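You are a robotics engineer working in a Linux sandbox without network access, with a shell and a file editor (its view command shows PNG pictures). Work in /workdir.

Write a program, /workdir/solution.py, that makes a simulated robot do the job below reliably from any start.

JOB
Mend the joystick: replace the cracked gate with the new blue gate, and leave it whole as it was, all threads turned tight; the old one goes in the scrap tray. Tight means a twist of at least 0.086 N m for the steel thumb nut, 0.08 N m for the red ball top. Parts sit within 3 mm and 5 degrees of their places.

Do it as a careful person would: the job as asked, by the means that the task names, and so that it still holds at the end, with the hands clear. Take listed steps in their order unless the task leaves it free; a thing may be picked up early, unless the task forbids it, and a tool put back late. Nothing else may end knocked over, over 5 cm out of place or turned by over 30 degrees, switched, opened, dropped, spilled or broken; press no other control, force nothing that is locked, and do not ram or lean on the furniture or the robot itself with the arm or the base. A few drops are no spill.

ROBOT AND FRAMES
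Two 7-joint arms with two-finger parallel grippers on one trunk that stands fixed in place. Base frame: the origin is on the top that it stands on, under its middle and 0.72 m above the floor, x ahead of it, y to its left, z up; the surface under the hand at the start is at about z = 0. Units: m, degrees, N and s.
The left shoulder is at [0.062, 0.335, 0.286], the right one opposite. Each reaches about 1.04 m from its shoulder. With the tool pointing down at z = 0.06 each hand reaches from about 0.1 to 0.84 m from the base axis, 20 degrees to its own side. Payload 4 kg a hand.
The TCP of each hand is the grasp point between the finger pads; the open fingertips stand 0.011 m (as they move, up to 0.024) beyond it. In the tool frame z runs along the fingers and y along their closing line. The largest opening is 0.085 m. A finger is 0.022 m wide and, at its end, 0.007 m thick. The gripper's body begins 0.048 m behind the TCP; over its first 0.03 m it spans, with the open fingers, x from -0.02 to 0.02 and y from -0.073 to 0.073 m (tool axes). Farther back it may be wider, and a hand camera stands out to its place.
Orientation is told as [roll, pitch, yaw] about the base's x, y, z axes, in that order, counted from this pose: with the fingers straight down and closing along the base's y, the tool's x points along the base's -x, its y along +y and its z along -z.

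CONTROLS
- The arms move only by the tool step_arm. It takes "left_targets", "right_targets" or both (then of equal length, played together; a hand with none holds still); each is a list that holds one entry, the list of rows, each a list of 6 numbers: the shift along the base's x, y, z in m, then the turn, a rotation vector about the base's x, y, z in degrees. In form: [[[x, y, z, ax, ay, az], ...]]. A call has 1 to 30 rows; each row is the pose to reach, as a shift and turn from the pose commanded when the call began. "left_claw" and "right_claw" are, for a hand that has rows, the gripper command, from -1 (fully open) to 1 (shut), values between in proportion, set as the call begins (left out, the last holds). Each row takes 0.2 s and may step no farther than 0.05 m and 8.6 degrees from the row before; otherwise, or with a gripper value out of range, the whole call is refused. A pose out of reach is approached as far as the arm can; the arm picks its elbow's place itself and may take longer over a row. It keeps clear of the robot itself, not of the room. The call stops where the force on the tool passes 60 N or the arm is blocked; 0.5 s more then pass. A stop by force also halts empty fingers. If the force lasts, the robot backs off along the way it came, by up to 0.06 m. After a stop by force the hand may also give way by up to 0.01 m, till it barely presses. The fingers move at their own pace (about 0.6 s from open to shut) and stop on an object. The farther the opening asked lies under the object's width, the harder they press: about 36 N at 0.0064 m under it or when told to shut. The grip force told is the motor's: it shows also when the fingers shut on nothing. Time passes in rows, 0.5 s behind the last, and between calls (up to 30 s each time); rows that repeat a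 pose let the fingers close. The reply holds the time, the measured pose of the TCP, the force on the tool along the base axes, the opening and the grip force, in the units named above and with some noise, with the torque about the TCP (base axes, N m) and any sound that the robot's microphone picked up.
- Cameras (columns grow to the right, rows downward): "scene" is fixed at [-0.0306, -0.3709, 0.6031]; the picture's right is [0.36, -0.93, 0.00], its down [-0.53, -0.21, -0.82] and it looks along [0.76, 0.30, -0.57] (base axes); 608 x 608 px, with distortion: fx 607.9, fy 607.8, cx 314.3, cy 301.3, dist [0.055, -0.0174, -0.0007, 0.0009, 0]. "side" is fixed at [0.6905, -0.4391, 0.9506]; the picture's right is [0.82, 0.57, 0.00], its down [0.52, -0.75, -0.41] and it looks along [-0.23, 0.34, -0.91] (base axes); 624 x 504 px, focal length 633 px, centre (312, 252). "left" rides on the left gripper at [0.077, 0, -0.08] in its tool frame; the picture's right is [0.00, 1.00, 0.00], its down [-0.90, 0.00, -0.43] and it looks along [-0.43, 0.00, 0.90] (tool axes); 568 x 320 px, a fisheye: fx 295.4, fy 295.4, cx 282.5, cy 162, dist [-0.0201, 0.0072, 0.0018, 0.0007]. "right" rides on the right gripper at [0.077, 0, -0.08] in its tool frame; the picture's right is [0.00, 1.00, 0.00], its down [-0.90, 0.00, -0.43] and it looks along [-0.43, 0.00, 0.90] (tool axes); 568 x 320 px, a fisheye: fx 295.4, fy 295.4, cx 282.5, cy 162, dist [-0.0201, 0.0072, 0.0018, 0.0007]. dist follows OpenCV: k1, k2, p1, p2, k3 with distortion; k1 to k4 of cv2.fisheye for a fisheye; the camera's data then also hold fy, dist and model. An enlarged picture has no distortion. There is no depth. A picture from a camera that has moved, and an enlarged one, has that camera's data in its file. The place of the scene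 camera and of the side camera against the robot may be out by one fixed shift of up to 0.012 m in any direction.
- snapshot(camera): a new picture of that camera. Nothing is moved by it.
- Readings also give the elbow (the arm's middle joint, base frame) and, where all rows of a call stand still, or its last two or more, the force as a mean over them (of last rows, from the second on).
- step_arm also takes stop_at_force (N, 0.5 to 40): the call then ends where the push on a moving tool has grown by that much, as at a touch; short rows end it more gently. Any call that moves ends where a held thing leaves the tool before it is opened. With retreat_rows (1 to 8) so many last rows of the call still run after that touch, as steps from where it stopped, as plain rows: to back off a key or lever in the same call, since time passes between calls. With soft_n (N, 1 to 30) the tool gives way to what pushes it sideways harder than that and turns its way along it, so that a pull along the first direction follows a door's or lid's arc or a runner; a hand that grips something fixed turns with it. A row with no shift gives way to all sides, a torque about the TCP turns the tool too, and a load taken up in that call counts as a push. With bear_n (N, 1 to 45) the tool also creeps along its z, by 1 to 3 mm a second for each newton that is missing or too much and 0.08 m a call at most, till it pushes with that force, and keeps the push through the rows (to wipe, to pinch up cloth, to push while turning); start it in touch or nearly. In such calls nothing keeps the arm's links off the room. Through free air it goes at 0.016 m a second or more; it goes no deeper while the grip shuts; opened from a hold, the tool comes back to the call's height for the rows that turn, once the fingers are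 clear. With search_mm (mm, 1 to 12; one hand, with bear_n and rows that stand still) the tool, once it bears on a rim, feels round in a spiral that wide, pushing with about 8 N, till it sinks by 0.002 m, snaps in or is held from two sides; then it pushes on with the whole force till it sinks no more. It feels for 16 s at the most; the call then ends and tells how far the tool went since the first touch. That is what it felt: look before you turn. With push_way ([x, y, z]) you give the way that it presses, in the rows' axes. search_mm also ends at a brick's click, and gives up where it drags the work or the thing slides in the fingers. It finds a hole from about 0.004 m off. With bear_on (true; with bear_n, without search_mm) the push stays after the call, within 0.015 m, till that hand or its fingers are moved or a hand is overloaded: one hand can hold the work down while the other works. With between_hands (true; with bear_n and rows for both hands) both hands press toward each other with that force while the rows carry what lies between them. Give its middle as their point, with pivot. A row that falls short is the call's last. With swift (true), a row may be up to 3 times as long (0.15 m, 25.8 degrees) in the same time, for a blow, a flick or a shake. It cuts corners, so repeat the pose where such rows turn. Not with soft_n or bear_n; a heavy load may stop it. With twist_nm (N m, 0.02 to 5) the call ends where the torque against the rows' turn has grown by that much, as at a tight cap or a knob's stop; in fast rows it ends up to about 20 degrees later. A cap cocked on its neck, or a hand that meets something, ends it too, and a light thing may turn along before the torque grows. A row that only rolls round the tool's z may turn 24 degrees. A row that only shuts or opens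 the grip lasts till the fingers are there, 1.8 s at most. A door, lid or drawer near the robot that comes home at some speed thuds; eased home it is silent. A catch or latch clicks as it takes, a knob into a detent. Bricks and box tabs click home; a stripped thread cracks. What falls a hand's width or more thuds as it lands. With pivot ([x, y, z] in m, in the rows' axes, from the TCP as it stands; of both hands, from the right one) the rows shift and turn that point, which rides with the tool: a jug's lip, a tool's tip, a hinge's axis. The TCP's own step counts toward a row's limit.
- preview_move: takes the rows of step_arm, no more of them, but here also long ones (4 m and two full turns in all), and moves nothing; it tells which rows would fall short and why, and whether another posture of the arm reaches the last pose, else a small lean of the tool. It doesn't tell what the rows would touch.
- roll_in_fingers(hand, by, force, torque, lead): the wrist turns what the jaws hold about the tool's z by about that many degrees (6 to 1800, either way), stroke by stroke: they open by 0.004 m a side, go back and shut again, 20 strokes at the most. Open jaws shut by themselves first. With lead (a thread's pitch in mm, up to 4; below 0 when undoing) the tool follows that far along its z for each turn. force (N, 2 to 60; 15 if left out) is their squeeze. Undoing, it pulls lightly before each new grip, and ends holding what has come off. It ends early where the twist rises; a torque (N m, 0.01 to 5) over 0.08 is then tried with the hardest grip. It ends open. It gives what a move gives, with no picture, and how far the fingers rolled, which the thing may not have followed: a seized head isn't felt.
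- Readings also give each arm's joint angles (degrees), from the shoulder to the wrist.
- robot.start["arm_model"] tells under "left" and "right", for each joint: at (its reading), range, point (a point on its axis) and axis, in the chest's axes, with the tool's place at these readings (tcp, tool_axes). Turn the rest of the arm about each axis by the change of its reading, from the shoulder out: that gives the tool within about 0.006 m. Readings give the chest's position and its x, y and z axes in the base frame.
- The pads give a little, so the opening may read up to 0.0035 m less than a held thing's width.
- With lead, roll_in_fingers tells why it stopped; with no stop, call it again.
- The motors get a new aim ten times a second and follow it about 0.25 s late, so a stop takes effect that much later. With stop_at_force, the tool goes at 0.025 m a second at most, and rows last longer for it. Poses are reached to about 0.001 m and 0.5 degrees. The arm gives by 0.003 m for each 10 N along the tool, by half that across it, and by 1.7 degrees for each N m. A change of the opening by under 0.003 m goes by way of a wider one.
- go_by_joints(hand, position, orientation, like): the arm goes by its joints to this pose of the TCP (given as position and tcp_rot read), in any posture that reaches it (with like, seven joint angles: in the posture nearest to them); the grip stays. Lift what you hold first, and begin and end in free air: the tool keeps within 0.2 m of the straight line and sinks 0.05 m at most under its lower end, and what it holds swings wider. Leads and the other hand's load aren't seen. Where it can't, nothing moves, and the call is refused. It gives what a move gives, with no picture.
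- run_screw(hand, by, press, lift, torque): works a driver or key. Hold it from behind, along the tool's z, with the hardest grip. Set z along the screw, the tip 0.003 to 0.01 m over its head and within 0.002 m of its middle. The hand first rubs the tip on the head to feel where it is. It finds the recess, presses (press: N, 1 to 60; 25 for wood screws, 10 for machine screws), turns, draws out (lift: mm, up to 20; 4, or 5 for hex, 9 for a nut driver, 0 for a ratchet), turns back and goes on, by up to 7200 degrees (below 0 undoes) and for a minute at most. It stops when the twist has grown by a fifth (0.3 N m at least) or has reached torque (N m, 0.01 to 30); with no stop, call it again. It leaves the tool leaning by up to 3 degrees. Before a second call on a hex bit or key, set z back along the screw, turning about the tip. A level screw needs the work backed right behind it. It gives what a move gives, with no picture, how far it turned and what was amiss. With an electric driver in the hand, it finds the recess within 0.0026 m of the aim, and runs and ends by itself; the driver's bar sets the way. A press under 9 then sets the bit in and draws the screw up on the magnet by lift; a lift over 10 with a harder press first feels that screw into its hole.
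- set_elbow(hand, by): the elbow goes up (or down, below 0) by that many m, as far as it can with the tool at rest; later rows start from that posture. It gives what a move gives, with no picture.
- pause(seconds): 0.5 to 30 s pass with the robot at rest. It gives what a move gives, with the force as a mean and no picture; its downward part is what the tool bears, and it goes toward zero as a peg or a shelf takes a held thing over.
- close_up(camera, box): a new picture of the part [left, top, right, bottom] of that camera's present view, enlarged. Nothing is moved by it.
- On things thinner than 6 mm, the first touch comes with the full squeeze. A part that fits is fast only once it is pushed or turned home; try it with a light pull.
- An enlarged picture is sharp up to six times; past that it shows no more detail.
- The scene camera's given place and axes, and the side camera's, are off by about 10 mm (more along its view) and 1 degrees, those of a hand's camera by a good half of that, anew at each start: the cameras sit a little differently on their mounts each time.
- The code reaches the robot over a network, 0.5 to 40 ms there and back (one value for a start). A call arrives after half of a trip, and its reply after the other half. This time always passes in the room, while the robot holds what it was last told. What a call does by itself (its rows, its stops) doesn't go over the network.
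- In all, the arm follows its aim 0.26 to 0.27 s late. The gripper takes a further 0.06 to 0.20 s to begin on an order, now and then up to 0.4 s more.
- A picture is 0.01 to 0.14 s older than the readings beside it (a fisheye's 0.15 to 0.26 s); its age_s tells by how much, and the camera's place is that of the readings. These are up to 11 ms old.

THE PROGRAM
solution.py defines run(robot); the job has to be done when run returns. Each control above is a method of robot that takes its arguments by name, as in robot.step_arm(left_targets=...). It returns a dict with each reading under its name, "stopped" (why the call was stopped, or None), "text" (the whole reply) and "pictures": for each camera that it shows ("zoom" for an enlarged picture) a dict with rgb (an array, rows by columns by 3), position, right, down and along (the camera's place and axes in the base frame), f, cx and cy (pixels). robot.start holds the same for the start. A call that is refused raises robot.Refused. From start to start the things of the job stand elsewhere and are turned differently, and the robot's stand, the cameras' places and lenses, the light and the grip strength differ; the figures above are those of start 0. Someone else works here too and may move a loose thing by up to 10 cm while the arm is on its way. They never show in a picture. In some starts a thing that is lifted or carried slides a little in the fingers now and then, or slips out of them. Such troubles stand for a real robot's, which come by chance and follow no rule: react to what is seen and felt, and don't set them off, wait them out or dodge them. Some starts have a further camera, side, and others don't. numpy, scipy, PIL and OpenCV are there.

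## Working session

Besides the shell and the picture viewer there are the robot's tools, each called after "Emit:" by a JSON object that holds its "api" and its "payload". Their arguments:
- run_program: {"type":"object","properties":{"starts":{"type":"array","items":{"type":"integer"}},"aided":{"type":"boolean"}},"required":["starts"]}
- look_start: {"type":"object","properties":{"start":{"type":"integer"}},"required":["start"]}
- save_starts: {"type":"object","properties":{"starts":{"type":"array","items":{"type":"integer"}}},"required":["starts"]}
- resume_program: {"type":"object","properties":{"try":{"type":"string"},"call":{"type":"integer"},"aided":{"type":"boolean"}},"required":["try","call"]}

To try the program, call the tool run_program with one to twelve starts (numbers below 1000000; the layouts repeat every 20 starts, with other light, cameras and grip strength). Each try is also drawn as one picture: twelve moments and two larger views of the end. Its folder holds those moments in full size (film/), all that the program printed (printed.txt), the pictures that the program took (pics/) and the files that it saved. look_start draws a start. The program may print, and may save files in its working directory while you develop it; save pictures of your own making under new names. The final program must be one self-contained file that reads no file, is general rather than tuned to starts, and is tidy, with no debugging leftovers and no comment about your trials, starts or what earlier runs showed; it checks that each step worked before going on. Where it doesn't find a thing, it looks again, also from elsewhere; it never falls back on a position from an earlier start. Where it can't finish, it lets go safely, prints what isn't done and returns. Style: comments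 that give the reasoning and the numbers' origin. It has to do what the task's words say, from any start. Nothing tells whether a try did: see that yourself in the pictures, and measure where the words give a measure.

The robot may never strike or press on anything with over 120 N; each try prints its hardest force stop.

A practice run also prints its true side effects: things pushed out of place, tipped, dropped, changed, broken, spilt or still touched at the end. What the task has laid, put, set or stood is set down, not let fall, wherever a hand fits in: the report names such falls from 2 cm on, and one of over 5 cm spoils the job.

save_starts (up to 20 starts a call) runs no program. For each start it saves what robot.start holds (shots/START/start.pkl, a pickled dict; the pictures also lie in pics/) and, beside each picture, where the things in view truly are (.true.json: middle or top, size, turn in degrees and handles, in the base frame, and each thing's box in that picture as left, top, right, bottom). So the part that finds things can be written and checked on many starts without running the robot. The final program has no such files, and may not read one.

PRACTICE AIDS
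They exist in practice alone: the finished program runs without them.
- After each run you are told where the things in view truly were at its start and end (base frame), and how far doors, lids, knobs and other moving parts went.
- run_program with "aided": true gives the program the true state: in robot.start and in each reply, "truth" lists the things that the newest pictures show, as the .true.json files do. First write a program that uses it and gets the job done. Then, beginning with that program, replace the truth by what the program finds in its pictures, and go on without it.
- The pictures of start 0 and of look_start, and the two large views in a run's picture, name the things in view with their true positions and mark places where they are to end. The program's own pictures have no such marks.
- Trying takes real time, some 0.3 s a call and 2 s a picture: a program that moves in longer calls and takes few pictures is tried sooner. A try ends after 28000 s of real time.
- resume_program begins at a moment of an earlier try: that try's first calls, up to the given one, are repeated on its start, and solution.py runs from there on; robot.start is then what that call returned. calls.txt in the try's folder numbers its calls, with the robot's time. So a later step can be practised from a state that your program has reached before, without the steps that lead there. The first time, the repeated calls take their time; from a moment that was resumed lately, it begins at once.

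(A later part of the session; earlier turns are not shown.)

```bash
                           [max(reach * scale * share, 1.5) for share in (1, 0.7, 0.4, 0.2)], close)
''')
s=s.replace('''    def candidates(self, view, around, half, floor, count):
        """Level poses where the directions of the picture's edges best match its outlines."""''','''    def candidates(self, view, around, half, z, count):
        """Level poses at a height where the directions of the picture's edges best match its own."""''')
s=s.replace('''        points = grid(around, half, self.edges[0][2], cell)
        points[..., 2] += floor(points)
''','''        points = grid(around, half, z + self.edges[0][2], cell)
''')
s=s.replace("return [np.array([*points[peak][:2], turns[turn_at[peak]]]) for peak in peaks]","return [(points[peak], turns[turn_at[peak]]) for peak in peaks]")
a=s.index('    def search(')
s=s[:a]+'''    def search(self, view, around, half, levels, floor):
        """Where it may lie in this picture, the likeliest first: (share, place, yaw) each.

        It is sought at each of the levels; floor(point) tells how high it would really rest."""
        def posed(x):
            return x[:3], attitude(x[3]) * Rot.from_rotvec([*x[4:], 0], degrees=True)

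        found, reach = [], float(np.clip(self.size[1] / 25, 0.0015, 0.006))
        for level in levels:
            for point, yaw in self.candidates(view, around, half, level, 5):
                z, sight = floor(point), point - view.eye
                guess = np.array([*(point + sight * (z - level) / sight[2])[:2], z, yaw, 0, 0])
                x, share = self.fit(view, posed, [guess], [reach, reach, 2e-5, 3, 0.01, 0.01], reach)
                if share < self.needs and not self.round:
                    # It may lie aslant, across a rail or the board's edge.
                    x, share = self.fit(view, posed, [guess], [reach, reach, 0.002, 3, 2, 2], reach)
                    share -= 0.05
                if self.has_its_colour(view, x[:3], x[3]):
                    found.append((share, x[:3], x[3]))
        return sorted(found, key=lambda sighting: -sighting[0])


class Part(Thing):
    """A part of the stack. Its seat is in the case's frame, and its entry is the height of the
    tip that it must go over. It is gripped where it has the given width, with the fingertips
    `hold` over its underside: as deep as what it rests on allows."""

    def __init__(self, name, size, edges, seat, entry, width, hold, pitch=0.0, **looks):
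        super().__init__(name, size, edges, **looks)
        self.seat, self.entry, self.pitch = np.array(seat), entry, pitch
        self.width, self.hold = width, hold
        self.on_stack = True

    @property
    def drop_height(self):
        """How high its underside is when it has slid on as far as it goes without turning."""
        return self.seat[2] + THREAD_TURNS * self.pitch


def plate(name, size, hole, seat_z, hold, tint=None):
    # The bevel takes 0.2 mm off each side. Only in the clear plate do the stud holes show well.
    edges = [(oblong(size[0] - 0.0004, size[1] - 0.0004), 0, size[2], 1), (circle(hole), 0, size[2], -1)]
    if tint is None:
        edges += [(circle(0.0033)[::2] + stud, 0, size[2], -1) for stud in STUDS]
    return Part(name, size, edges, (0, 0, seat_z), STUD_TOP_Z, size[0], hold, tint=tint)


def gate(name, tint):
    return plate(name, (0.054, 0.1, 0.01), 0.0105, WELL_Z, 0.0018, tint)


def gate_cover():
    return plate("gate cover", (0.058, 0.106, 0.006), 0.0097, 0.047, 0.001)


def thumb_nut(name, stud):
    edges = [(circle(0.00925), 0.012, 0.012, 1), (circle(BORE_RADIUS), 0.012, 0.012, -1)]
    return Part(name, (0.02, 0.02, 0.012), edges, (*stud, 0.053), STUD_TOP_Z, 0.02, 0.0026,
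                pitch=0.0008, needs=0.8)


def dust_sleeve():
    edges = [(circle(0.0075), 0.028, 0.028, 1), (circle(0.005), 0.028, 0.028, -1),
             (circle(0.016), 0, 0.002, 1)]
    return Part("dust sleeve", (0.032, 0.032, 0.028), edges, (0, 0, 0.053), SHAFT_TOP_Z, 0.0155, 0.0105)


def ball_top():
    edges = [(circle(BALL_RADIUS), 0.0145, 0.0145, 1)]
    return Part("ball top", (0.035, 0.035, 0.032), edges, (0, 0, 0.083), SHAFT_TOP_Z, 0.035, 0.0047,
                pitch=0.001, tint=redness)


def scrap_tray():
    return Thing("scrap tray", (0.1, 0.14, 0.025), [(oblong(0.098, 0.137, 0.01), 0.005, 0.025, 1)],
                 tint=redness, needs=0.7)


def repair_board():
    return Thing("board", (0.6, 0.3, BOARD_Z), [(oblong(0.6, 0.3, 0.01), 0, BOARD_Z, 1)], needs=0.68)


'''
open('dev/things.py','w').write(s)
EOF
echo >> dev/see.py; echo >> dev/see.py
cat > dev/job.py <<'EOF'
# --------------------------------------------------------------------------- the job

class Job:
    def __init__(self, robot):
        self.robot, self.arm = robot, Arm(robot, "right")
        self.mount, self.case = np.zeros(6), None
        self.board, self.tray = repair_board(), scrap_tray()
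        self.ball, self.sleeve, self.cover = ball_top(), dust_sleeve(), gate_cover()
        self.nuts = [thumb_nut("first thumb nut", STUDS[0]), thumb_nut("second thumb nut", STUDS[1])]
        self.old_gate, self.new_gate = gate("cracked gate", yellowness), gate("blue gate", blueness)
        self.new_gate.on_stack = False
        self.parts = [self.ball, self.sleeve, *self.nuts, self.cover, self.old_gate, self.new_gate]
        self.taken_spots = []  # places where something unknown was felt
        # What is held, and how: its origin in the hand's frame, its tilt and its skew.
        self.held, self.grasp = None, None
        self.doubts = []

    # ----------------------------------------------------------------------- getting about

    def rise(self):
        """Straight up to travel height; False if the hand or its load is held back."""
        arm = self.arm
        if arm.aim[2] > TRAVEL_Z - 0.01:
            return True
        # Over the stack a part is guided until it has left the shaft; elsewhere 2 cm get it free.
        guided = np.linalg.norm(arm.aim[:2] - self.case[:2]) < 0.025
        free = max(arm.aim[2] + 0.02, SHAFT_TOP_Z + 0.03 if guided and self.held else 0)
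        return arm.feel_to([*arm.aim[:2], min(free, TRAVEL_Z)], 6) and arm.move([*arm.aim[:2], TRAVEL_Z])

    def travel(self, to, yaw, lean, width=None):
        """At travel height or above, to the place over this one."""
        if not self.rise():
            raise Unfinished("the hand is held back")
        self.arm.move([*to[:2], max(to[2], TRAVEL_Z)], wrist_yaw(yaw, to), lean, width)

    def place_camera(self, eye, yaw, lean):
        self.travel(eye - tool_axes(attitude(yaw, lean)) @ CAMERA_AT, yaw, lean)

    # ----------------------------------------------------------------------- looking

    def look(self, box=None):
        """A picture is up to 0.26 s older than the pose that goes with it, so the hand rests first."""
        self.arm.wait()
        if self.arm.aim[2] > TRAVEL_Z - 0.01:
            self.arm.note_landing()
        if box is None:
            reply = self.robot.snapshot(camera="right")
        else:
            reply = self.robot.close_up(camera="right", box=box)
        keep(self, reply, box)  #DEV
        return View(reply["pictures"]["right" if box is None else "zoom"], self.mount)

    def surveys(self):
        """Pictures of the whole work area from several places, the first from high over its
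        middle. With this lean the camera looks nearly straight down."""
        for eye in [(0.6, -0.12, 0.48), (0.5, -0.22, 0.34), (0.7, -0.22, 0.34), (0.58, -0.05, 0.34)]:
            self.place_camera(np.array(eye), -90, 20)
            yield self.look()

    def calibrate(self):
        """Find the case and the camera's true mount together, from views round the buttons. The
        mount is given to 6 mm or so, and the studs need less than one."""
        self.arm.by_joints(np.array([0.6, -0.17, 0.38]), -90, 20)
        for overview in self.surveys():
            pose = spot_case(overview, *WORK_AREA)
            if pose is None:
                continue
            views = [overview]
            for eye, yaw, lean in CALIBRATION_VIEWS:
                self.place_camera(place(pose, eye), pose[2] + yaw, lean)
                views.append(self.look())
            middle = place(pose, BUTTONS.mean(axis=0))[:2]
            rough = [(view, spot_case(view, middle, (0.09, 0.09))) for view in views]
            sightings = [(view, see_buttons(view, guess, 0.005)) for view, guess in rough
                         if guess is not None]
            sightings = [(view, pairs) for view, pairs in sightings if len(pairs) >= 3]
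            if len(sightings) < 5:
                continue
            pose, mount, _ = adjust(sightings, pose, self.mount, True)
            sightings = [(view, see_buttons(view, pose, 0.001) + see_stack(view, pose))
                         for view, _ in sightings]
            if min(len(pairs) for _, pairs in sightings) < 3:
                continue
            pose, mount, miss = adjust(sightings, pose, mount, True)
            log("CAL", pose, mount, miss, [len(p) for _, p in sightings])  #DEV
            # Marks are found to 0.2 pixels; views that disagree by more saw the case move.
            if miss < 0.4:
                self.case, self.mount = pose, mount
                return
        raise Unfinished("the joystick was not found")

    def check_case(self, lean=0.0, width=None):
        """Go over the shaft and measure the case anew: it stands loose, and is nudged or moved."""
        search = self.surveys()
        for _ in range(6):
            yaw = self.case[2] - 90
            self.travel(tcp_for_view(place(self.case, up(BUTTON_Z)), yaw, lean), yaw, lean, width)
            view = self.look()
            pairs = see_buttons(view, self.case, 0.004)
            if len(pairs) >= 5:
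                pose, _, miss = adjust([(view, pairs)], self.case, self.mount, False)
                log("CASE", np.round(pose * [1000, 1000, 1], 2), len(pairs), round(miss, 2))  #DEV
                if miss < 0.5:
                    self.case = pose
                    return
            pose = spot_case(view, self.case[:2], (0.28, 0.2))
            if pose is None or np.linalg.norm(pose[:2] - self.case[:2]) < 0.002:
                pose = spot_case(next(search, view), *WORK_AREA)
            self.case = self.case if pose is None else pose
        raise Unfinished("the case was not found again")

    def housing(self):
        """The case's outline: 270 by 160 mm, with the shaft 68 mm behind its middle."""
        return Thing("case", (0.27, 0.16, CASE_Z)).lay(place(self.case, [0.068, 0, 0]), self.case[2])

    def floor(self, thing, point):
        """How high a thing rests if its middle is at this point."""
        if thing is self.board:
            return 0.0
        if isinstance(thing, Part):
            if np.linalg.norm((point - place(self.case, thing.seat))[:2]) < 0.006:
                return thing.drop_height
            x, y = np.abs(local(self.case, point))
            if x < 0.03 and y < 0.054:
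                plates = (self.old_gate, self.new_gate, self.cover)
                return WELL_Z + sum(p.size[2] for p in plates if p.on_stack and p is not thing)
            if self.housing().distance(point) < 0:
                return WELL_Z if thing.round and x < 0.055 and y < 0.062 else CASE_Z
            if self.tray.at is not None and self.tray.distance(point) < 0:
                return self.tray.at[2] + TRAY_FLOOR_Z - BOARD_Z
            # Two pairs of rails, 70 mm long, lie across the board's far end.
            x, y = local(self.board.pose, point)
            if not thing.round and abs(x - 0.215) < 0.04 and abs(y) < 0.1:
                return RAIL_Z
        return BOARD_Z if self.board.distance(point) < 0 else 0.0

    def sightings(self, thing, view, around, half, levels):
        """Places where the picture may show it, but for the one where its twin is known to lie."""
        twins = [nut.at if not nut.on_stack else place(self.case, nut.seat)
                 for nut in self.nuts if thing in self.nuts and nut is not thing]
        found = thing.search(view, around[:2], half, levels, lambda point: self.floor(thing, point))
        log("SEARCH", thing.name, [(round(s, 2), np.round(a * 1000, 1).tolist(), round(y, 1)) for s, a, y in found[:3]])  #DEV
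        return [(share, at, yaw) for share, at, yaw in found
                if all(np.linalg.norm((at - twin)[:2]) > 0.012 for twin in twins)]

    def inspect(self, thing, point):
        """Look closely round a point; True if the thing is there, and its place is then noted."""
        for _ in range(2):
            # The leaflet stands behind the board's left edge, so there the camera faces away.
            level = (-270 if local(self.board.pose, point)[1] > 0.1 else -90, 0)
            for yaw, lean in [level] + [(outward_yaw(point), lean) for lean in (15, 30, 45, 60)]:
                tcp = tcp_for_view(point, yaw, lean) + attitude(yaw).apply([0, 0.12 if self.held else 0, 0])
                if within_reach(tcp, yaw, lean):
                    break
            else:
                return False
            self.travel(tcp, yaw, lean)
            view = self.look(BESIDE_LOAD if self.held else MIDDLE)
            found = self.sightings(thing, view, point, (0.1, 0.1), [self.floor(thing, point)])
            if not found or found[0][0] < 0.7 * thing.needs:
                return False
            share, at, yaw = found[0]
            if share >= thing.needs and np.linalg.norm((at - point)[:2]) < 0.03:
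                thing.lay(at, yaw)
                return True
            point = at
        return False

    def locate(self, thing):
        """Find it where it was last; else look over everything, and closely at each likely place."""
        if thing.at is not None and self.inspect(thing, thing.at):
            return
        for view in self.surveys():
            for share, at, _ in self.sightings(thing, view, *WORK_AREA, (0.01, CASE_Z))[:3]:
                if share > 0.6 * thing.needs and self.inspect(thing, at):
                    return
        raise Unfinished(f"the {thing.name} was not found")

    def take_stock(self):
        """Find everything before anything is taken apart."""
        for view in self.surveys():
            found = self.sightings(self.board, view, self.case, (0.45, 0.32), [0.0])
            if found and found[0][0] >= self.board.needs:
                self.board.lay(*found[0][1:])
                break
        else:
            raise Unfinished("the board was not found")
        for thing in (self.tray, self.new_gate):
            found = self.sightings(thing, view, *WORK_AREA, [0.01])
            if found and found[0][0] >= thing.needs:
                thing.lay(*found[0][1:])
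            else:
                self.locate(thing)

    # ----------------------------------------------------------------------- what is held

    def held_pose(self, grasp):
        turn = attitude(0, -grasp[3]) * attitude(90 + grasp[4])
        return self.arm.position + self.arm.rot.apply(grasp[:3]), self.arm.rot * turn

    @property
    def held_at(self):
        return self.held_pose(self.grasp)[0]

    def measure_grasp(self, resting=False):
        """See how the part sits in the fingers; False if it isn't seen as it should be.

        One picture can't tell a shift along the fingers from one across them. While the part
        still rests, its height is known and the picture gives the other; later, gravity can only
        have drawn it down, or a push up."""
        view = self.look(FINGERS)
        if resting:
            way, shifts = attitude(self.arm.yaw).apply([1, 0, 0]), np.arange(-4, 4.1, 0.5)
            spread = [0.001, 0.0005, 2e-5, 0.1, 0.2]
        else:
            way, shifts = up(1), np.arange(-9, 5.1, 0.5)
            spread = [0.0001, 0.0002, 0.001, 0.3, 0.1]
        nudge = np.array([*self.arm.rot.inv().apply(way), 0, 0]) / 1000
        grasp, share = self.held.fit(view, self.held_pose, [self.grasp + s * nudge for s in shifts],
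                                     spread, 0.001)
        log("GRASP", self.held.name, resting, np.round(self.grasp * [1e3, 1e3, 1e3, 1, 1], 2), np.round((grasp - self.grasp) * [1e3, 1e3, 1e3, 1, 1], 2), round(share, 2))  #DEV
        # The fingers hide up to a third of the outline.
        if share >= 0.8 * self.held.needs:
            self.grasp = grasp
            return True
        return False

    def level_attitude(self, yaw):
        """The hand's yaw and lean that hold the part level and turned like this."""
        tilt, skew = self.grasp[3:]
        if self.held.round:
            return yaw - 90, tilt if abs(tilt) > 4 else 0.0
        return yaw - 90 - skew, tilt

    def carry(self, at, yaw):
        """Bring the part over a place; returns the TCP's position for putting it right there."""
        yaw, lean = self.level_attitude(yaw)
        tcp = at - attitude(yaw, lean).apply(self.grasp[:3])
        self.travel(tcp, yaw, lean)
        return tcp

    def clasp(self, part):
        """Shut the fingers, and check by their opening that the part is squarely between them."""
        self.arm.fingers(0)
        if not -0.003 < self.arm.opening - part.width < 0.0015:
            raise Unfinished(f"the fingers did not close on the {part.name}")
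        self.held, self.arm.load = part, part.width

    def grip(self, part, yaw, lean):
        """Come down on the part where it is noted, with 5 mm of room at each finger, and hold it."""
        arm = self.arm
        tcp = tcp_for_tips(part.at + up(part.hold), yaw, lean, part.width)
        self.travel(tcp, yaw, lean, part.width + 0.01)
        if arm.feel_to(tcp):
            arm.note_landing()
            if arm.position[2] - tcp[2] > 0.0008:
                arm.feel_to(arm.aim + up(0.002))
                arm.feel_to(tcp)
        elif arm.position[2] - tcp[2] > 0.002:
            raise Unfinished(f"the fingers met something over the {part.name}")
        else:
            arm.move(arm.aim + up(0.0015))  # the tips swing down as they shut
        self.clasp(part)
        x, _, z = arm.rot.inv().apply(part.at - arm.position)
        self.grasp = np.array([x, 0, z, lean, 0])

    def release(self):
        """Open by 4 mm a side, which still leaves the fingers room in the tray."""
        part, self.held = self.held, None
        if part:
            part.lay(self.held_at, self.arm.yaw + 90)
        self.arm.fingers(min(self.arm.opening + 0.009, FULL_OPENING))

    # ----------------------------------------------------------------------- laying things down

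    def room(self, part, spots, yaw, more=()):
        """For each spot, the gap that the hand keeps from all else when it holds the part there."""
        others = [self.housing(), self.tray, *self.taken_spots, *more]
        others += [other for other in self.parts if other is not part and not other.on_stack]
        across, along = finger_room(part) / 2
        outline = np.mgrid[-across:across:11j, -along:along:11j, 0:1].reshape(3, -1).T
        points = spots[:, None] + attitude(yaw).apply(outline)
        gaps = [other.distance(points).min(axis=1) for other in others
                if other.at[2] + other.size[2] > spots[0, 2] + 0.002]
        # The camera hangs as low as the shaft's top, and must keep off that and off the leaflet.
        camera = spots + attitude(yaw).apply([0, CAMERA_AT[0], 0])
        gaps += [np.linalg.norm(camera[:, :2] - self.case[:2], axis=1) - 0.03,
                 0.18 - local(self.board.pose, camera)[1]]
        return np.min(gaps, axis=0)

    def choose_spot(self, part, more=()):
        """A level, free place for the part: on the board, else on the table before it. The far
        end is left alone, since the hand swings there to fetch the blue gate."""
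        plan = grid((-0.14, 0), (0.24, 0.15), BOARD_Z, 0.005).reshape(-1, 3)
        spots, options = place(self.board.pose, plan), []
        for turn in (0, 180) if part.round else (0, 180, 90, 270):
            yaw = self.board.yaw + turn
            half = part.size[1::-1] / 2 if turn % 180 else part.size[:2] / 2
            margin = (self.board.size[:2] / 2 - half - np.abs(plan[:, :2])).min(axis=1)
            on_table = (plan[:, 0] + half[0] < -0.31) & (np.abs(plan[:, 1] + 0.04) < 0.05)
            gap = self.room(part, spots, yaw, more)
            gap = np.where(on_table, np.minimum(gap, 0.004), np.minimum(gap, margin + 0.005 * ~part.round))
            gap[~(on_table | (margin > 0)) | ~within_reach(spots + up(TRAVEL_Z), 0, 0)] = -1
            # Gaps over 2 cm are all as good; then short ways and little turning decide.
            score = (np.minimum(gap, 0.02) - 0.01 * np.linalg.norm(spots[:, :2] - self.case[:2], axis=1)
                     - 0.001 * (turn > 0))
            best = score.argmax()
            options.append((score[best], gap[best], spots[best] - up(BOARD_Z * on_table[best]), yaw))
        _, gap, spot, yaw = max(options, key=lambda option: option[0])
        log("SPOT", part.name, round(gap * 1000, 1), np.round(local(self.board.pose, spot), 3), yaw - self.board.yaw)  #DEV
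        if gap < 0.002:
            raise Unfinished(f"there is no free place for the {part.name}")
        return spot, yaw

    def set_down(self, spot, yaw):
        """Lower the part until it touches, and let go. It may hang some millimetres low in the
        fingers; a touch that comes earlier than that is on something else."""
        tcp = self.carry(spot, yaw)
        if not self.arm.feel_to(tcp + up(0.009)):
            raise Unfinished("something is in the way")
        if self.arm.feel_to(tcp - up(0.009), force=3, step=0.002):
            raise Unfinished("there is nothing to stand it on")
        part = self.held
        log("PUT", part.name, np.round(self.held_at * 1000, 1))  #DEV
        self.release()
        part.at[2] = spot[2]

    def park(self, part):
        more = []
        if self.cover.on_stack:
            # The cover comes last and needs the most room, so its place is kept free.
            more = [Thing("kept", (*finger_room(self.cover), 0.01)).lay(*self.choose_spot(self.cover))]
        spot, yaw = self.choose_spot(part, more)
        try:
            self.set_down(spot, yaw)
        except Unfinished:
            if self.arm.load:
                self.taken_spots.append(Thing("unknown", (*finger_room(part), 0.05)).lay(spot, yaw))
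            raise

    def scrap(self, part):
        self.locate(self.tray)
        spot = self.tray.at + up(TRAY_FLOOR_Z - BOARD_Z)
        # The tray fits the gate either way round; the camera goes on the side with more room.
        yaw = min(self.tray.yaw, self.tray.yaw + 180, key=lambda yaw: max(
            0.15, local(self.board.pose, spot + attitude(yaw).apply([0, CAMERA_AT[0], 0]))[1]))
        self.set_down(spot, yaw)
        self.check_scrapped()

    def check_scrapped(self):
        self.locate(self.tray)
        self.locate(self.old_gate)
        if self.tray.distance(self.old_gate.at) > -0.025:
            raise Unfinished("the cracked gate is not in the tray")

    # ----------------------------------------------------------------------- picking things up

    def ways_to_grip(self, part):
        """The hand's yaw and lean for each reachable grip, the best first. Beyond its upright
        reach the hand leans outwards, and then by enough to keep its body off the case."""
        ways = []
        for turn in range(0, 360, 30 if part.round else 180):
            yaw = part.yaw + turn - 90
            tips = part.at + up(part.hold)
            leans = [lean for lean in (0, *range(25, 51))
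                     if all(within_reach(tcp_for_tips(tips, yaw, lean, part.width) * [1, 1, 0] + up(z), yaw, lean)
                            for z in (tips[2] + 0.02, TRAVEL_Z))]
            if leans:
                room = min(self.room(part, part.at[None], yaw + 90)[0], 0.01)
                ways.append((room - 0.001 * leans[0] - 1e-6 * abs(wrap(yaw + 90)), yaw, leans[0]))
        return [way[1:] for way in sorted(ways, reverse=True)]

    def swivel(self, part):
        """Turn a far plate towards the shoulder, since a leaning hand only grips it lengthwise.

        Squeezing it askew would wedge it. So the fingers stay open and straddle it like a
        spanner, 38 degrees askew: the most at which they still pass its 54 mm with 3 mm to spare."""
        arm = self.arm
        askew = wrap(part.yaw - 90 - outward_yaw(part.at) - 20, 180) + 20
        yaw = outward_yaw(part.at) + askew - np.sign(askew) * 38
        # Turned further than this it would drop between its rails.
        turn = -np.sign(askew) * np.clip(abs(askew) - 25, 10, 45)

        def tcp(share, lean, width):
            # The fingers' corners dip 5 mm down its sides. It is also drawn 8 mm off the case.
            behind = attitude(yaw + share * turn).apply([0.003, 0, 0])
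            away = attitude(self.case[2]).apply([0.008 * share, 0, 0])
            return tcp_for_tips(part.at + behind + away + up(0.005), yaw + share * turn, lean, width)

        leans = [lean for lean in range(30, 56) if within_reach(tcp(0, lean, FULL_OPENING), yaw, lean)]
        if not leans:
            raise Unfinished(f"the {part.name} is out of reach")
        lean = leans[0]
        log("SWIVEL", askew, yaw, turn, lean)  #DEV
        self.travel(tcp(0, lean, FULL_OPENING), yaw, lean, FULL_OPENING)
        if not arm.feel_to(tcp(0, lean, FULL_OPENING)):
            raise Unfinished(f"the fingers met something over the {part.name}")
        arm.move(tcp(0, lean, 0.077), width=0.077, rest=1, stop_at_force=10)
        for share in (1 / 3, 2 / 3, 1):
            if not arm.move(tcp(share, lean, 0.077), yaw + share * turn, lean, step=0.0008, stop_at_force=10):
                break
        arm.fingers(FULL_OPENING)

    def take(self, part):
        """Get the part into the hand, from the stack or from wherever it lies."""
        log("== take", part.name)  #DEV
        if not part.on_stack:
            self.locate(part)
            part.on_stack = np.linalg.norm((part.at - place(self.case, part.seat))[:2]) < 0.004
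        if part.on_stack:
            self.check_case(width=part.width + 0.01)
            part.lay(place(self.case, part.seat), self.case[2])
            if part.pitch:
                self.unscrew(part)
            else:
                self.grip(part, part.yaw - 90, 0)
                self.measure_grasp(resting=True)
        else:
            for _ in range(2):
                if not part.round and not self.ways_to_grip(part):
                    self.swivel(part)
                    self.locate(part)
            if not self.ways_to_grip(part):
                raise Unfinished(f"the {part.name} is out of reach")
            self.grip(part, *self.ways_to_grip(part)[0])
            self.measure_grasp(resting=True)
        part.on_stack = False
        if not self.rise():
            raise Unfinished(f"the {part.name} does not come free")

    # ----------------------------------------------------------------------- threads

    def stroke_ends(self, part):
        """The yaws between which the wrist can turn there: the clockwise end first."""
        middle = outward_yaw(place(self.case, part.seat))
        return middle - 160, middle + 160

    def regrip(self, part, turns_out, yaw):
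        """Let go of a part that is so many turns off its seat, turn back, and hold it again."""
        at = place(self.case, part.seat) + up(part.pitch * np.clip(turns_out, 0, THREAD_TURNS))
        self.held = None
        self.arm.move(at + up(part.hold + tip_length(part.width)), width=part.width + 0.009, rest=2)
        self.arm.note_landing()
        self.arm.roll(self.arm.yaw - yaw)
        self.clasp(part)
        self.grasp[:3] = 0, 0, at[2] - self.arm.position[2]

    def is_held_by_thread(self):
        """A light pull; the arm gives 1.2 mm before it feels 4 N."""
        return not self.arm.feel_to(self.arm.aim + up(0.006), step=0.001)

    def unscrew(self, part):
        begin, end = self.stroke_ends(part)
        self.travel(part.at, self.arm.yaw, 0)
        self.arm.roll(self.arm.yaw - begin)
        self.grip(part, self.arm.yaw, 0)
        turns = 0.0
        for _ in range(THREAD_TURNS + 5):
            turns -= self.arm.roll(self.arm.yaw - end) / 360
            if not self.is_held_by_thread() and self.arm.feel_to(self.arm.aim + up(0.012), 6):
                log("UNSCREWED", round(turns, 2))  #DEV
                self.grasp[2] += part.pitch * 0.5
                return
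            self.regrip(part, turns, begin)
        raise Unfinished(f"the {part.name} does not come off its thread")

    def twist(self):
        """The twist on the fingers against tightening. One reading has 0.025 N m of noise."""
        readings = []
        for _ in range(8):
            self.arm.wait()
            readings.append(self.arm.read("ft_torque")[2])
        log("TWIST", round(self.arm.yaw, 1), round(np.mean(readings), 3))  #DEV
        return np.mean(readings)

    def tighten(self, part):
        """Turn on in small steps, and return the highest twist that the part withstood.

        The ball runs up against a hard stop, so it is turned by single degrees to 0.2 N m. The
        nut is different: the pads cam over its corners, one every 45 degrees, at little more than
        the twist asked for. So it can't be overtightened, and each corner takes it a bit further."""
        if part is self.ball:
            steps, goal = [1.0] * 30, 0.2
        else:
            self.arm.roll(200)
            steps, goal = [3.0] * 32, 0.1
        best = 0.0
        for step in steps:
            self.arm.roll(step)
            if self.arm.read("ft_torque")[2] > 0.75 * goal:
                best = max(best, self.twist())
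                if best >= goal:
                    break
        return best

    def screw_home(self, part):
        arm = self.arm
        end, begin = self.stroke_ends(part)
        turns = arm.roll(arm.yaw - end, bear_n=3, twist_nm=0.07) / 360
        if not self.is_held_by_thread():
            raise Unfinished(f"the {part.name} did not catch its thread")
        part.on_stack, twists = True, []
        for _ in range(THREAD_TURNS + 6):
            self.regrip(part, THREAD_TURNS - turns, begin)
            # A fast stroke ends 20 degrees late, which is too late for the ball's hard stop.
            pace = 8 if part is self.ball and turns > THREAD_TURNS - 2 else 23
            turns += arm.roll(arm.yaw - end, pace, twist_nm=0.07) / 360
            if arm.reply["stopped"]:
                self.regrip(part, THREAD_TURNS - turns, begin)
                twists.append(self.tighten(part))
                log("TIGHT", part.name, round(turns, 2), twists)  #DEV
                if twists[-1] >= TIGHT_ENOUGH[part is self.ball] or len(twists) == 4:
                    break
        if not (self.measure_grasp() and abs(self.held_at[2] - part.seat[2]) < 0.002):
            raise Unfinished(f"the {part.name} did not run down to its seat")
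        log("HOME", part.name, np.round(self.held_at * 1000, 1))  #DEV
        if max(twists, default=0) < TIGHT[part is self.ball]:
            self.doubts.append(f"the {part.name} was not felt to be tight")

    # ----------------------------------------------------------------------- putting together

    def settle(self, goal, yaw):
        """Bring the part within 0.35 mm of the line through the goal, and within 0.3 degrees.

        Each move lands with a scatter of its own, but the readings are exact and a creep keeps
        the line. So the hand bobs by 2 mm until a landing is good."""
        arm = self.arm
        yaw, lean = self.level_attitude(yaw)
        for attempt in range(16):
            askew = not self.held.round and abs(wrap(arm.read("tcp_rot")[2] - yaw)) > 0.3
            if not askew and np.linalg.norm((self.held_at - goal)[:2]) < 0.00035:
                break
            tcp = goal - arm.rot.apply(self.grasp[:3]) + up(0.002 * (attempt % 2 == 0))
            arm.move(tcp, *((wrist_yaw(yaw, tcp), lean) if askew else ()), rest=2)
            arm.note_landing()
        log("SETTLED", attempt, np.round((self.held_at - goal) * 1000, 2))  #DEV

    def slide_on(self, part):
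        """Creep down with 3 N until the part is as low as it goes. Where it sticks on a tip or a
        shoulder, feel round in a spiral of 2 mm, lightly enough to leave the case standing."""
        arm, spirals = self.arm, 0
        press = dict(bear_n=3, push_way=[0, 0, -1])
        while True:
            before = self.held_at[2]
            # With 3 N it creeps about 1 mm a row.
            arm.play(np.zeros((int(np.clip((before - part.drop_height) * 1000 + 3, 5, 30)), 6)), **press)
            log("CREEP", round(self.held_at[2] * 1000, 1))  #DEV
            if self.held_at[2] < part.drop_height + 0.001:
                return
            if before - self.held_at[2] > 0.001:
                continue
            # It may be home after all, having slid down in the fingers.
            if self.measure_grasp() and self.held_at[2] < part.drop_height + 0.0012:
                return
            if spirals == 3:
                raise Unfinished(f"the {part.name} does not slide on")
            spirals += 1
            steps = np.arange(1, 29)
            path = 0.0022 * np.minimum(steps / 22, 1) * np.exp(1j * (0.7 * steps + 2 * spirals))
            arm.play([[p.real, p.imag, 0, 0, 0, 0] for p in (*path, 0j, 0j)], **press)

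    def fit(self, part):
        """Put the held part in its place on the stack, and screw it tight if it has a thread."""
        log("== fit", part.name)  #DEV
        lean = self.level_attitude(0)[1]
        if part.pitch and lean:
            raise Unfinished(f"the {part.name} is not held upright")
        self.check_case(lean)
        if not self.measure_grasp():
            raise Unfinished(f"the {part.name} sits askew in the fingers")
        goal = place(self.case, [*part.seat[:2], part.entry + 0.006])
        if not self.arm.feel_to(self.carry(goal, self.case[2])):
            raise Unfinished(f"the {part.name} met something over its place")
        self.arm.note_landing()
        self.settle(goal, self.case[2])
        self.slide_on(part)
        # Only round its studs or its shaft can a part be this low and still in line.
        if np.linalg.norm((self.held_at - goal)[:2]) > 0.003 or self.held_at[2] < part.seat[2] - 0.004:
            raise Unfinished(f"the {part.name} went beside its place")
        if part.pitch:
            self.screw_home(part)
        self.release()
        part.on_stack = True

    # ----------------------------------------------------------------------- the whole of it

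    def get_clear(self):
        """After a failed step, go up: with the part if it comes freely, else without it."""
        try:
            if self.held and self.arm.load and self.rise():
                return
        except Unfinished:
            pass
        self.release()
        self.rise()

    def bring(self, part, deliver):
        """Take a part and deliver it. After a failure, start afresh from wherever it then is."""
        for attempts_left in range(4, -1, -1):
            try:
                if self.held is not part:
                    self.take(part)
                return deliver(part)
            except Unfinished as trouble:
                log("!! TROUBLE", part.name, trouble)  #DEV
                print("trouble", round(self.arm.reply["t"]), part.name, trouble)  #DEV
                if not attempts_left:
                    raise
                self.get_clear()
                if self.held and deliver == self.fit:
                    # Set down and gripped anew, it sits squarely again.
                    self.bring(part, self.park)

    def mend(self, done):
        self.calibrate()
        self.take_stock()
        steps = [(part, self.park) for part in (self.ball, self.sleeve, *self.nuts, self.cover)]
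        steps += [(self.old_gate, self.scrap)]
        # Last down is first up, so no part lies in the way of the fingers for another.
        steps += [(part, self.fit) for part in
                  (self.new_gate, self.cover, *self.nuts[::-1], self.sleeve, self.ball)]
        for part, deliver in steps:
            self.bring(part, deliver)
            done.append(part)

    def withdraw(self):
        """Set down whatever is still held, and leave the hand high over the work."""
        self.get_clear()
        if self.held:
            self.bring(self.held, self.park)
        next(self.surveys())


def run(robot):
    job, done = Job(robot), []
    try:
        # The left hand starts over the leaflet, where the right one's wrist would meet it.
        left = Arm(robot, "left")
        left.move([*left.aim[:2], 0.4])
        left.move([0.36, 0.3, 0.42])
        job.mend(done)
    except (Unfinished, robot.Refused) as trouble:
        print("Not finished:", trouble)
    job.withdraw()
    print(len(done), job.doubts)
EOF
python3 - <<'EOF'
s=open('/workdir/dev/see.py').read()
s=s.replace('''def grid(centre''','''def local(pose, points):
    """The other way round: the x and the y of points in the frame of a level pose."""
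    spun = ((points[..., :2] - pose[:2]) @ [1, 1j]) * np.exp(-1j * np.radians(pose[2]))
    return np.array([spun.real, spun.imag])


def grid(centre''')
open('/workdir/dev/see.py','w').write(s)
s=open('/workdir/dev/things.py').read()
s=s.replace('''        local = ((points[..., :2] - self.at[:2]) @ [1, 1j]) * np.exp(-1j * np.radians(self.yaw))
        if self.round:
            return np.abs(local) - self.size[0] / 2
        return np.maximum(np.abs(local.real) - self.size[0] / 2, np.abs(local.imag) - self.size[1] / 2)
''','''        x, y = np.abs(local(self.pose, points))
        if self.round:
            return np.hypot(x, y) - self.size[0] / 2
        return np.maximum(x - self.size[0] / 2, y - self.size[1] / 2)
''')
s=s.replace('''def plate(name''','''def finger_room(part):
    """The floor space of a part with the open fingers round it, up to the case's height."""
    return np.array([part.width + 0.044, max(part.size[1], 0.04)])


def plate(name''')
s=s.replace("self.round = size[0] == size[1]","self.round = bool(size[0] == size[1])")
open('/workdir/dev/things.py','w').write(s)
s=open('/workdir/dev/job.py').read()
s=s.replace("margin + 0.005 * ~part.round","margin + (0 if part.round else 0.005)")
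s=s.replace('''class Job:''','''# The middle and the half sizes of the part of the table that the right hand can work on.
WORK_AREA = np.array([0.62, -0.17]), (0.4, 0.28)

# The camera's place in the case's frame, its yaw against the case and its lean. Opposite yaws
# part the mount's shift from the case's place, and different leans and heights part its turn.
CALIBRATION_VIEWS = [((0.06, 0.06, 0.35), -90, 0), ((0.05, 0, 0.26), -250, 20),
                     ((0.07, -0.04, 0.235), -270, 0), ((0.17, 0, 0.27), -180, 0),
                     ((0.04, 0.11, 0.22), -90, -15), ((0, 0.077, 0.24), -90, 0)]

TIGHT, TIGHT_ENOUGH = (0.086, 0.08), (0.1, 0.2)


class Job:''')
open('/workdir/dev/job.py','w').write(s)
s=open('/workdir/dev/dbg.py').read()
s=s[:s.index('def keep(')]+'''def keep(job,reply,box):
    import inspect as _i
    _n[0]+=1; n='p%03d_%s_%s'%(_n[0],_i.stack()[2].function,job.held.name.split()[0] if job.held else '')
    p=dict(reply['pictures']['right' if box is None else 'zoom']); cv2.imwrite(n+'.png',p.pop('rgb')[...,::-1]); arm=job.arm
    p.update(tcp=arm.position,rot=arm.read('tcp_rot'),truth=reply.get('truth'),opening=arm.opening,mount=job.mount,case=job.case,held=job.held and job.held.name,grasp=job.grasp)
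    _pickle.dump(p,open(n+'.pkl','wb')); log('  pic',n)
'''
open('/workdir/dev/dbg.py','w').write(s)
EOF
cat > dev/mk.sh <<'EOF'
cd /workdir; cat dev/head.py dev/dbg.py dev/arm.py dev/see.py dev/things.py dev/job.py > solution.py; python3 -m pyflakes solution.py 2>/dev/null; python3 -c "import ast;ast.parse(open('solution.py').read())"
EOF
sed -i "s/('head','arm','see','things')/('head','arm','see','things','job')/" dev/off.py; echo "def log(*a): pass" >> dev/off.py
cat > dev/t9.py <<'EOF'
exec(open('dev/off.py').read())
sys.path.insert(0,'.'); from truth import truth
class R: start=pickle.load(open('shots/0/start.pkl','rb'))
def log(*a):
    if a[0]=='SPOT': last[:]=a
last=[]
for s in range(20):
    T=truth(s); j=Job(R); k=T['joystick case']; j.case=np.array([*place([*k['centre'][:2],k['yaw']],[-0.068,0,0])[:2],k['yaw']])
    g=T['blue gate']; j.new_gate.lay([*g['centre'][:2],0.015],g['yaw']); j.board.lay(place([*g['centre'][:2],g['yaw']],[-0.215,-0.06,0]),g['yaw'])
    t=T['scrap tray']; j.tray.lay([*t['centre'][:2],0.007],t['yaw']); out=f'{s:2d}'; t0=time.time()
    def sd(spot,yaw): j.held.lay(spot,yaw); j.held=None
    j.set_down=sd
    for p in (j.ball,j.sleeve,*j.nuts,j.cover,j.new_gate):
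        p.on_stack=False; j.held=p
        try: j.park(p); out+=f' | {last[2]:4.1f} {last[3][0]*1000:4.0f} {last[3][1]*1000:4.0f} {last[4]:3.0f} w{wrap(j.ways_to_grip(p)[0][0]+90-j.board.yaw):.0f}'
        except Unfinished as e: out+=' | none'
    print(out,'%.1fs'%(time.time()-t0))
EOF
sh dev/mk.sh; python3 dev/t9.py
```

```text
Traceback (most recent call last):
  File "/workdir/dev/t9.py", line 15, in <module>
    try: j.park(p); out+=f' | {last[2]:4.1f} {last[3][0]*1000:4.0f} {last[3][1]*1000:4.0f} {last[4]:3.0f} w{wrap(j.ways_to_grip(p)[0][0]+90-j.board.yaw):.0f}'
         ~~~~~~^^^
  File "<string>", line 344, in park
  File "<string>", line 313, in choose_spot
  File "<string>", line 296, in room
TypeError: 'NoneType' object is not subscriptable
```

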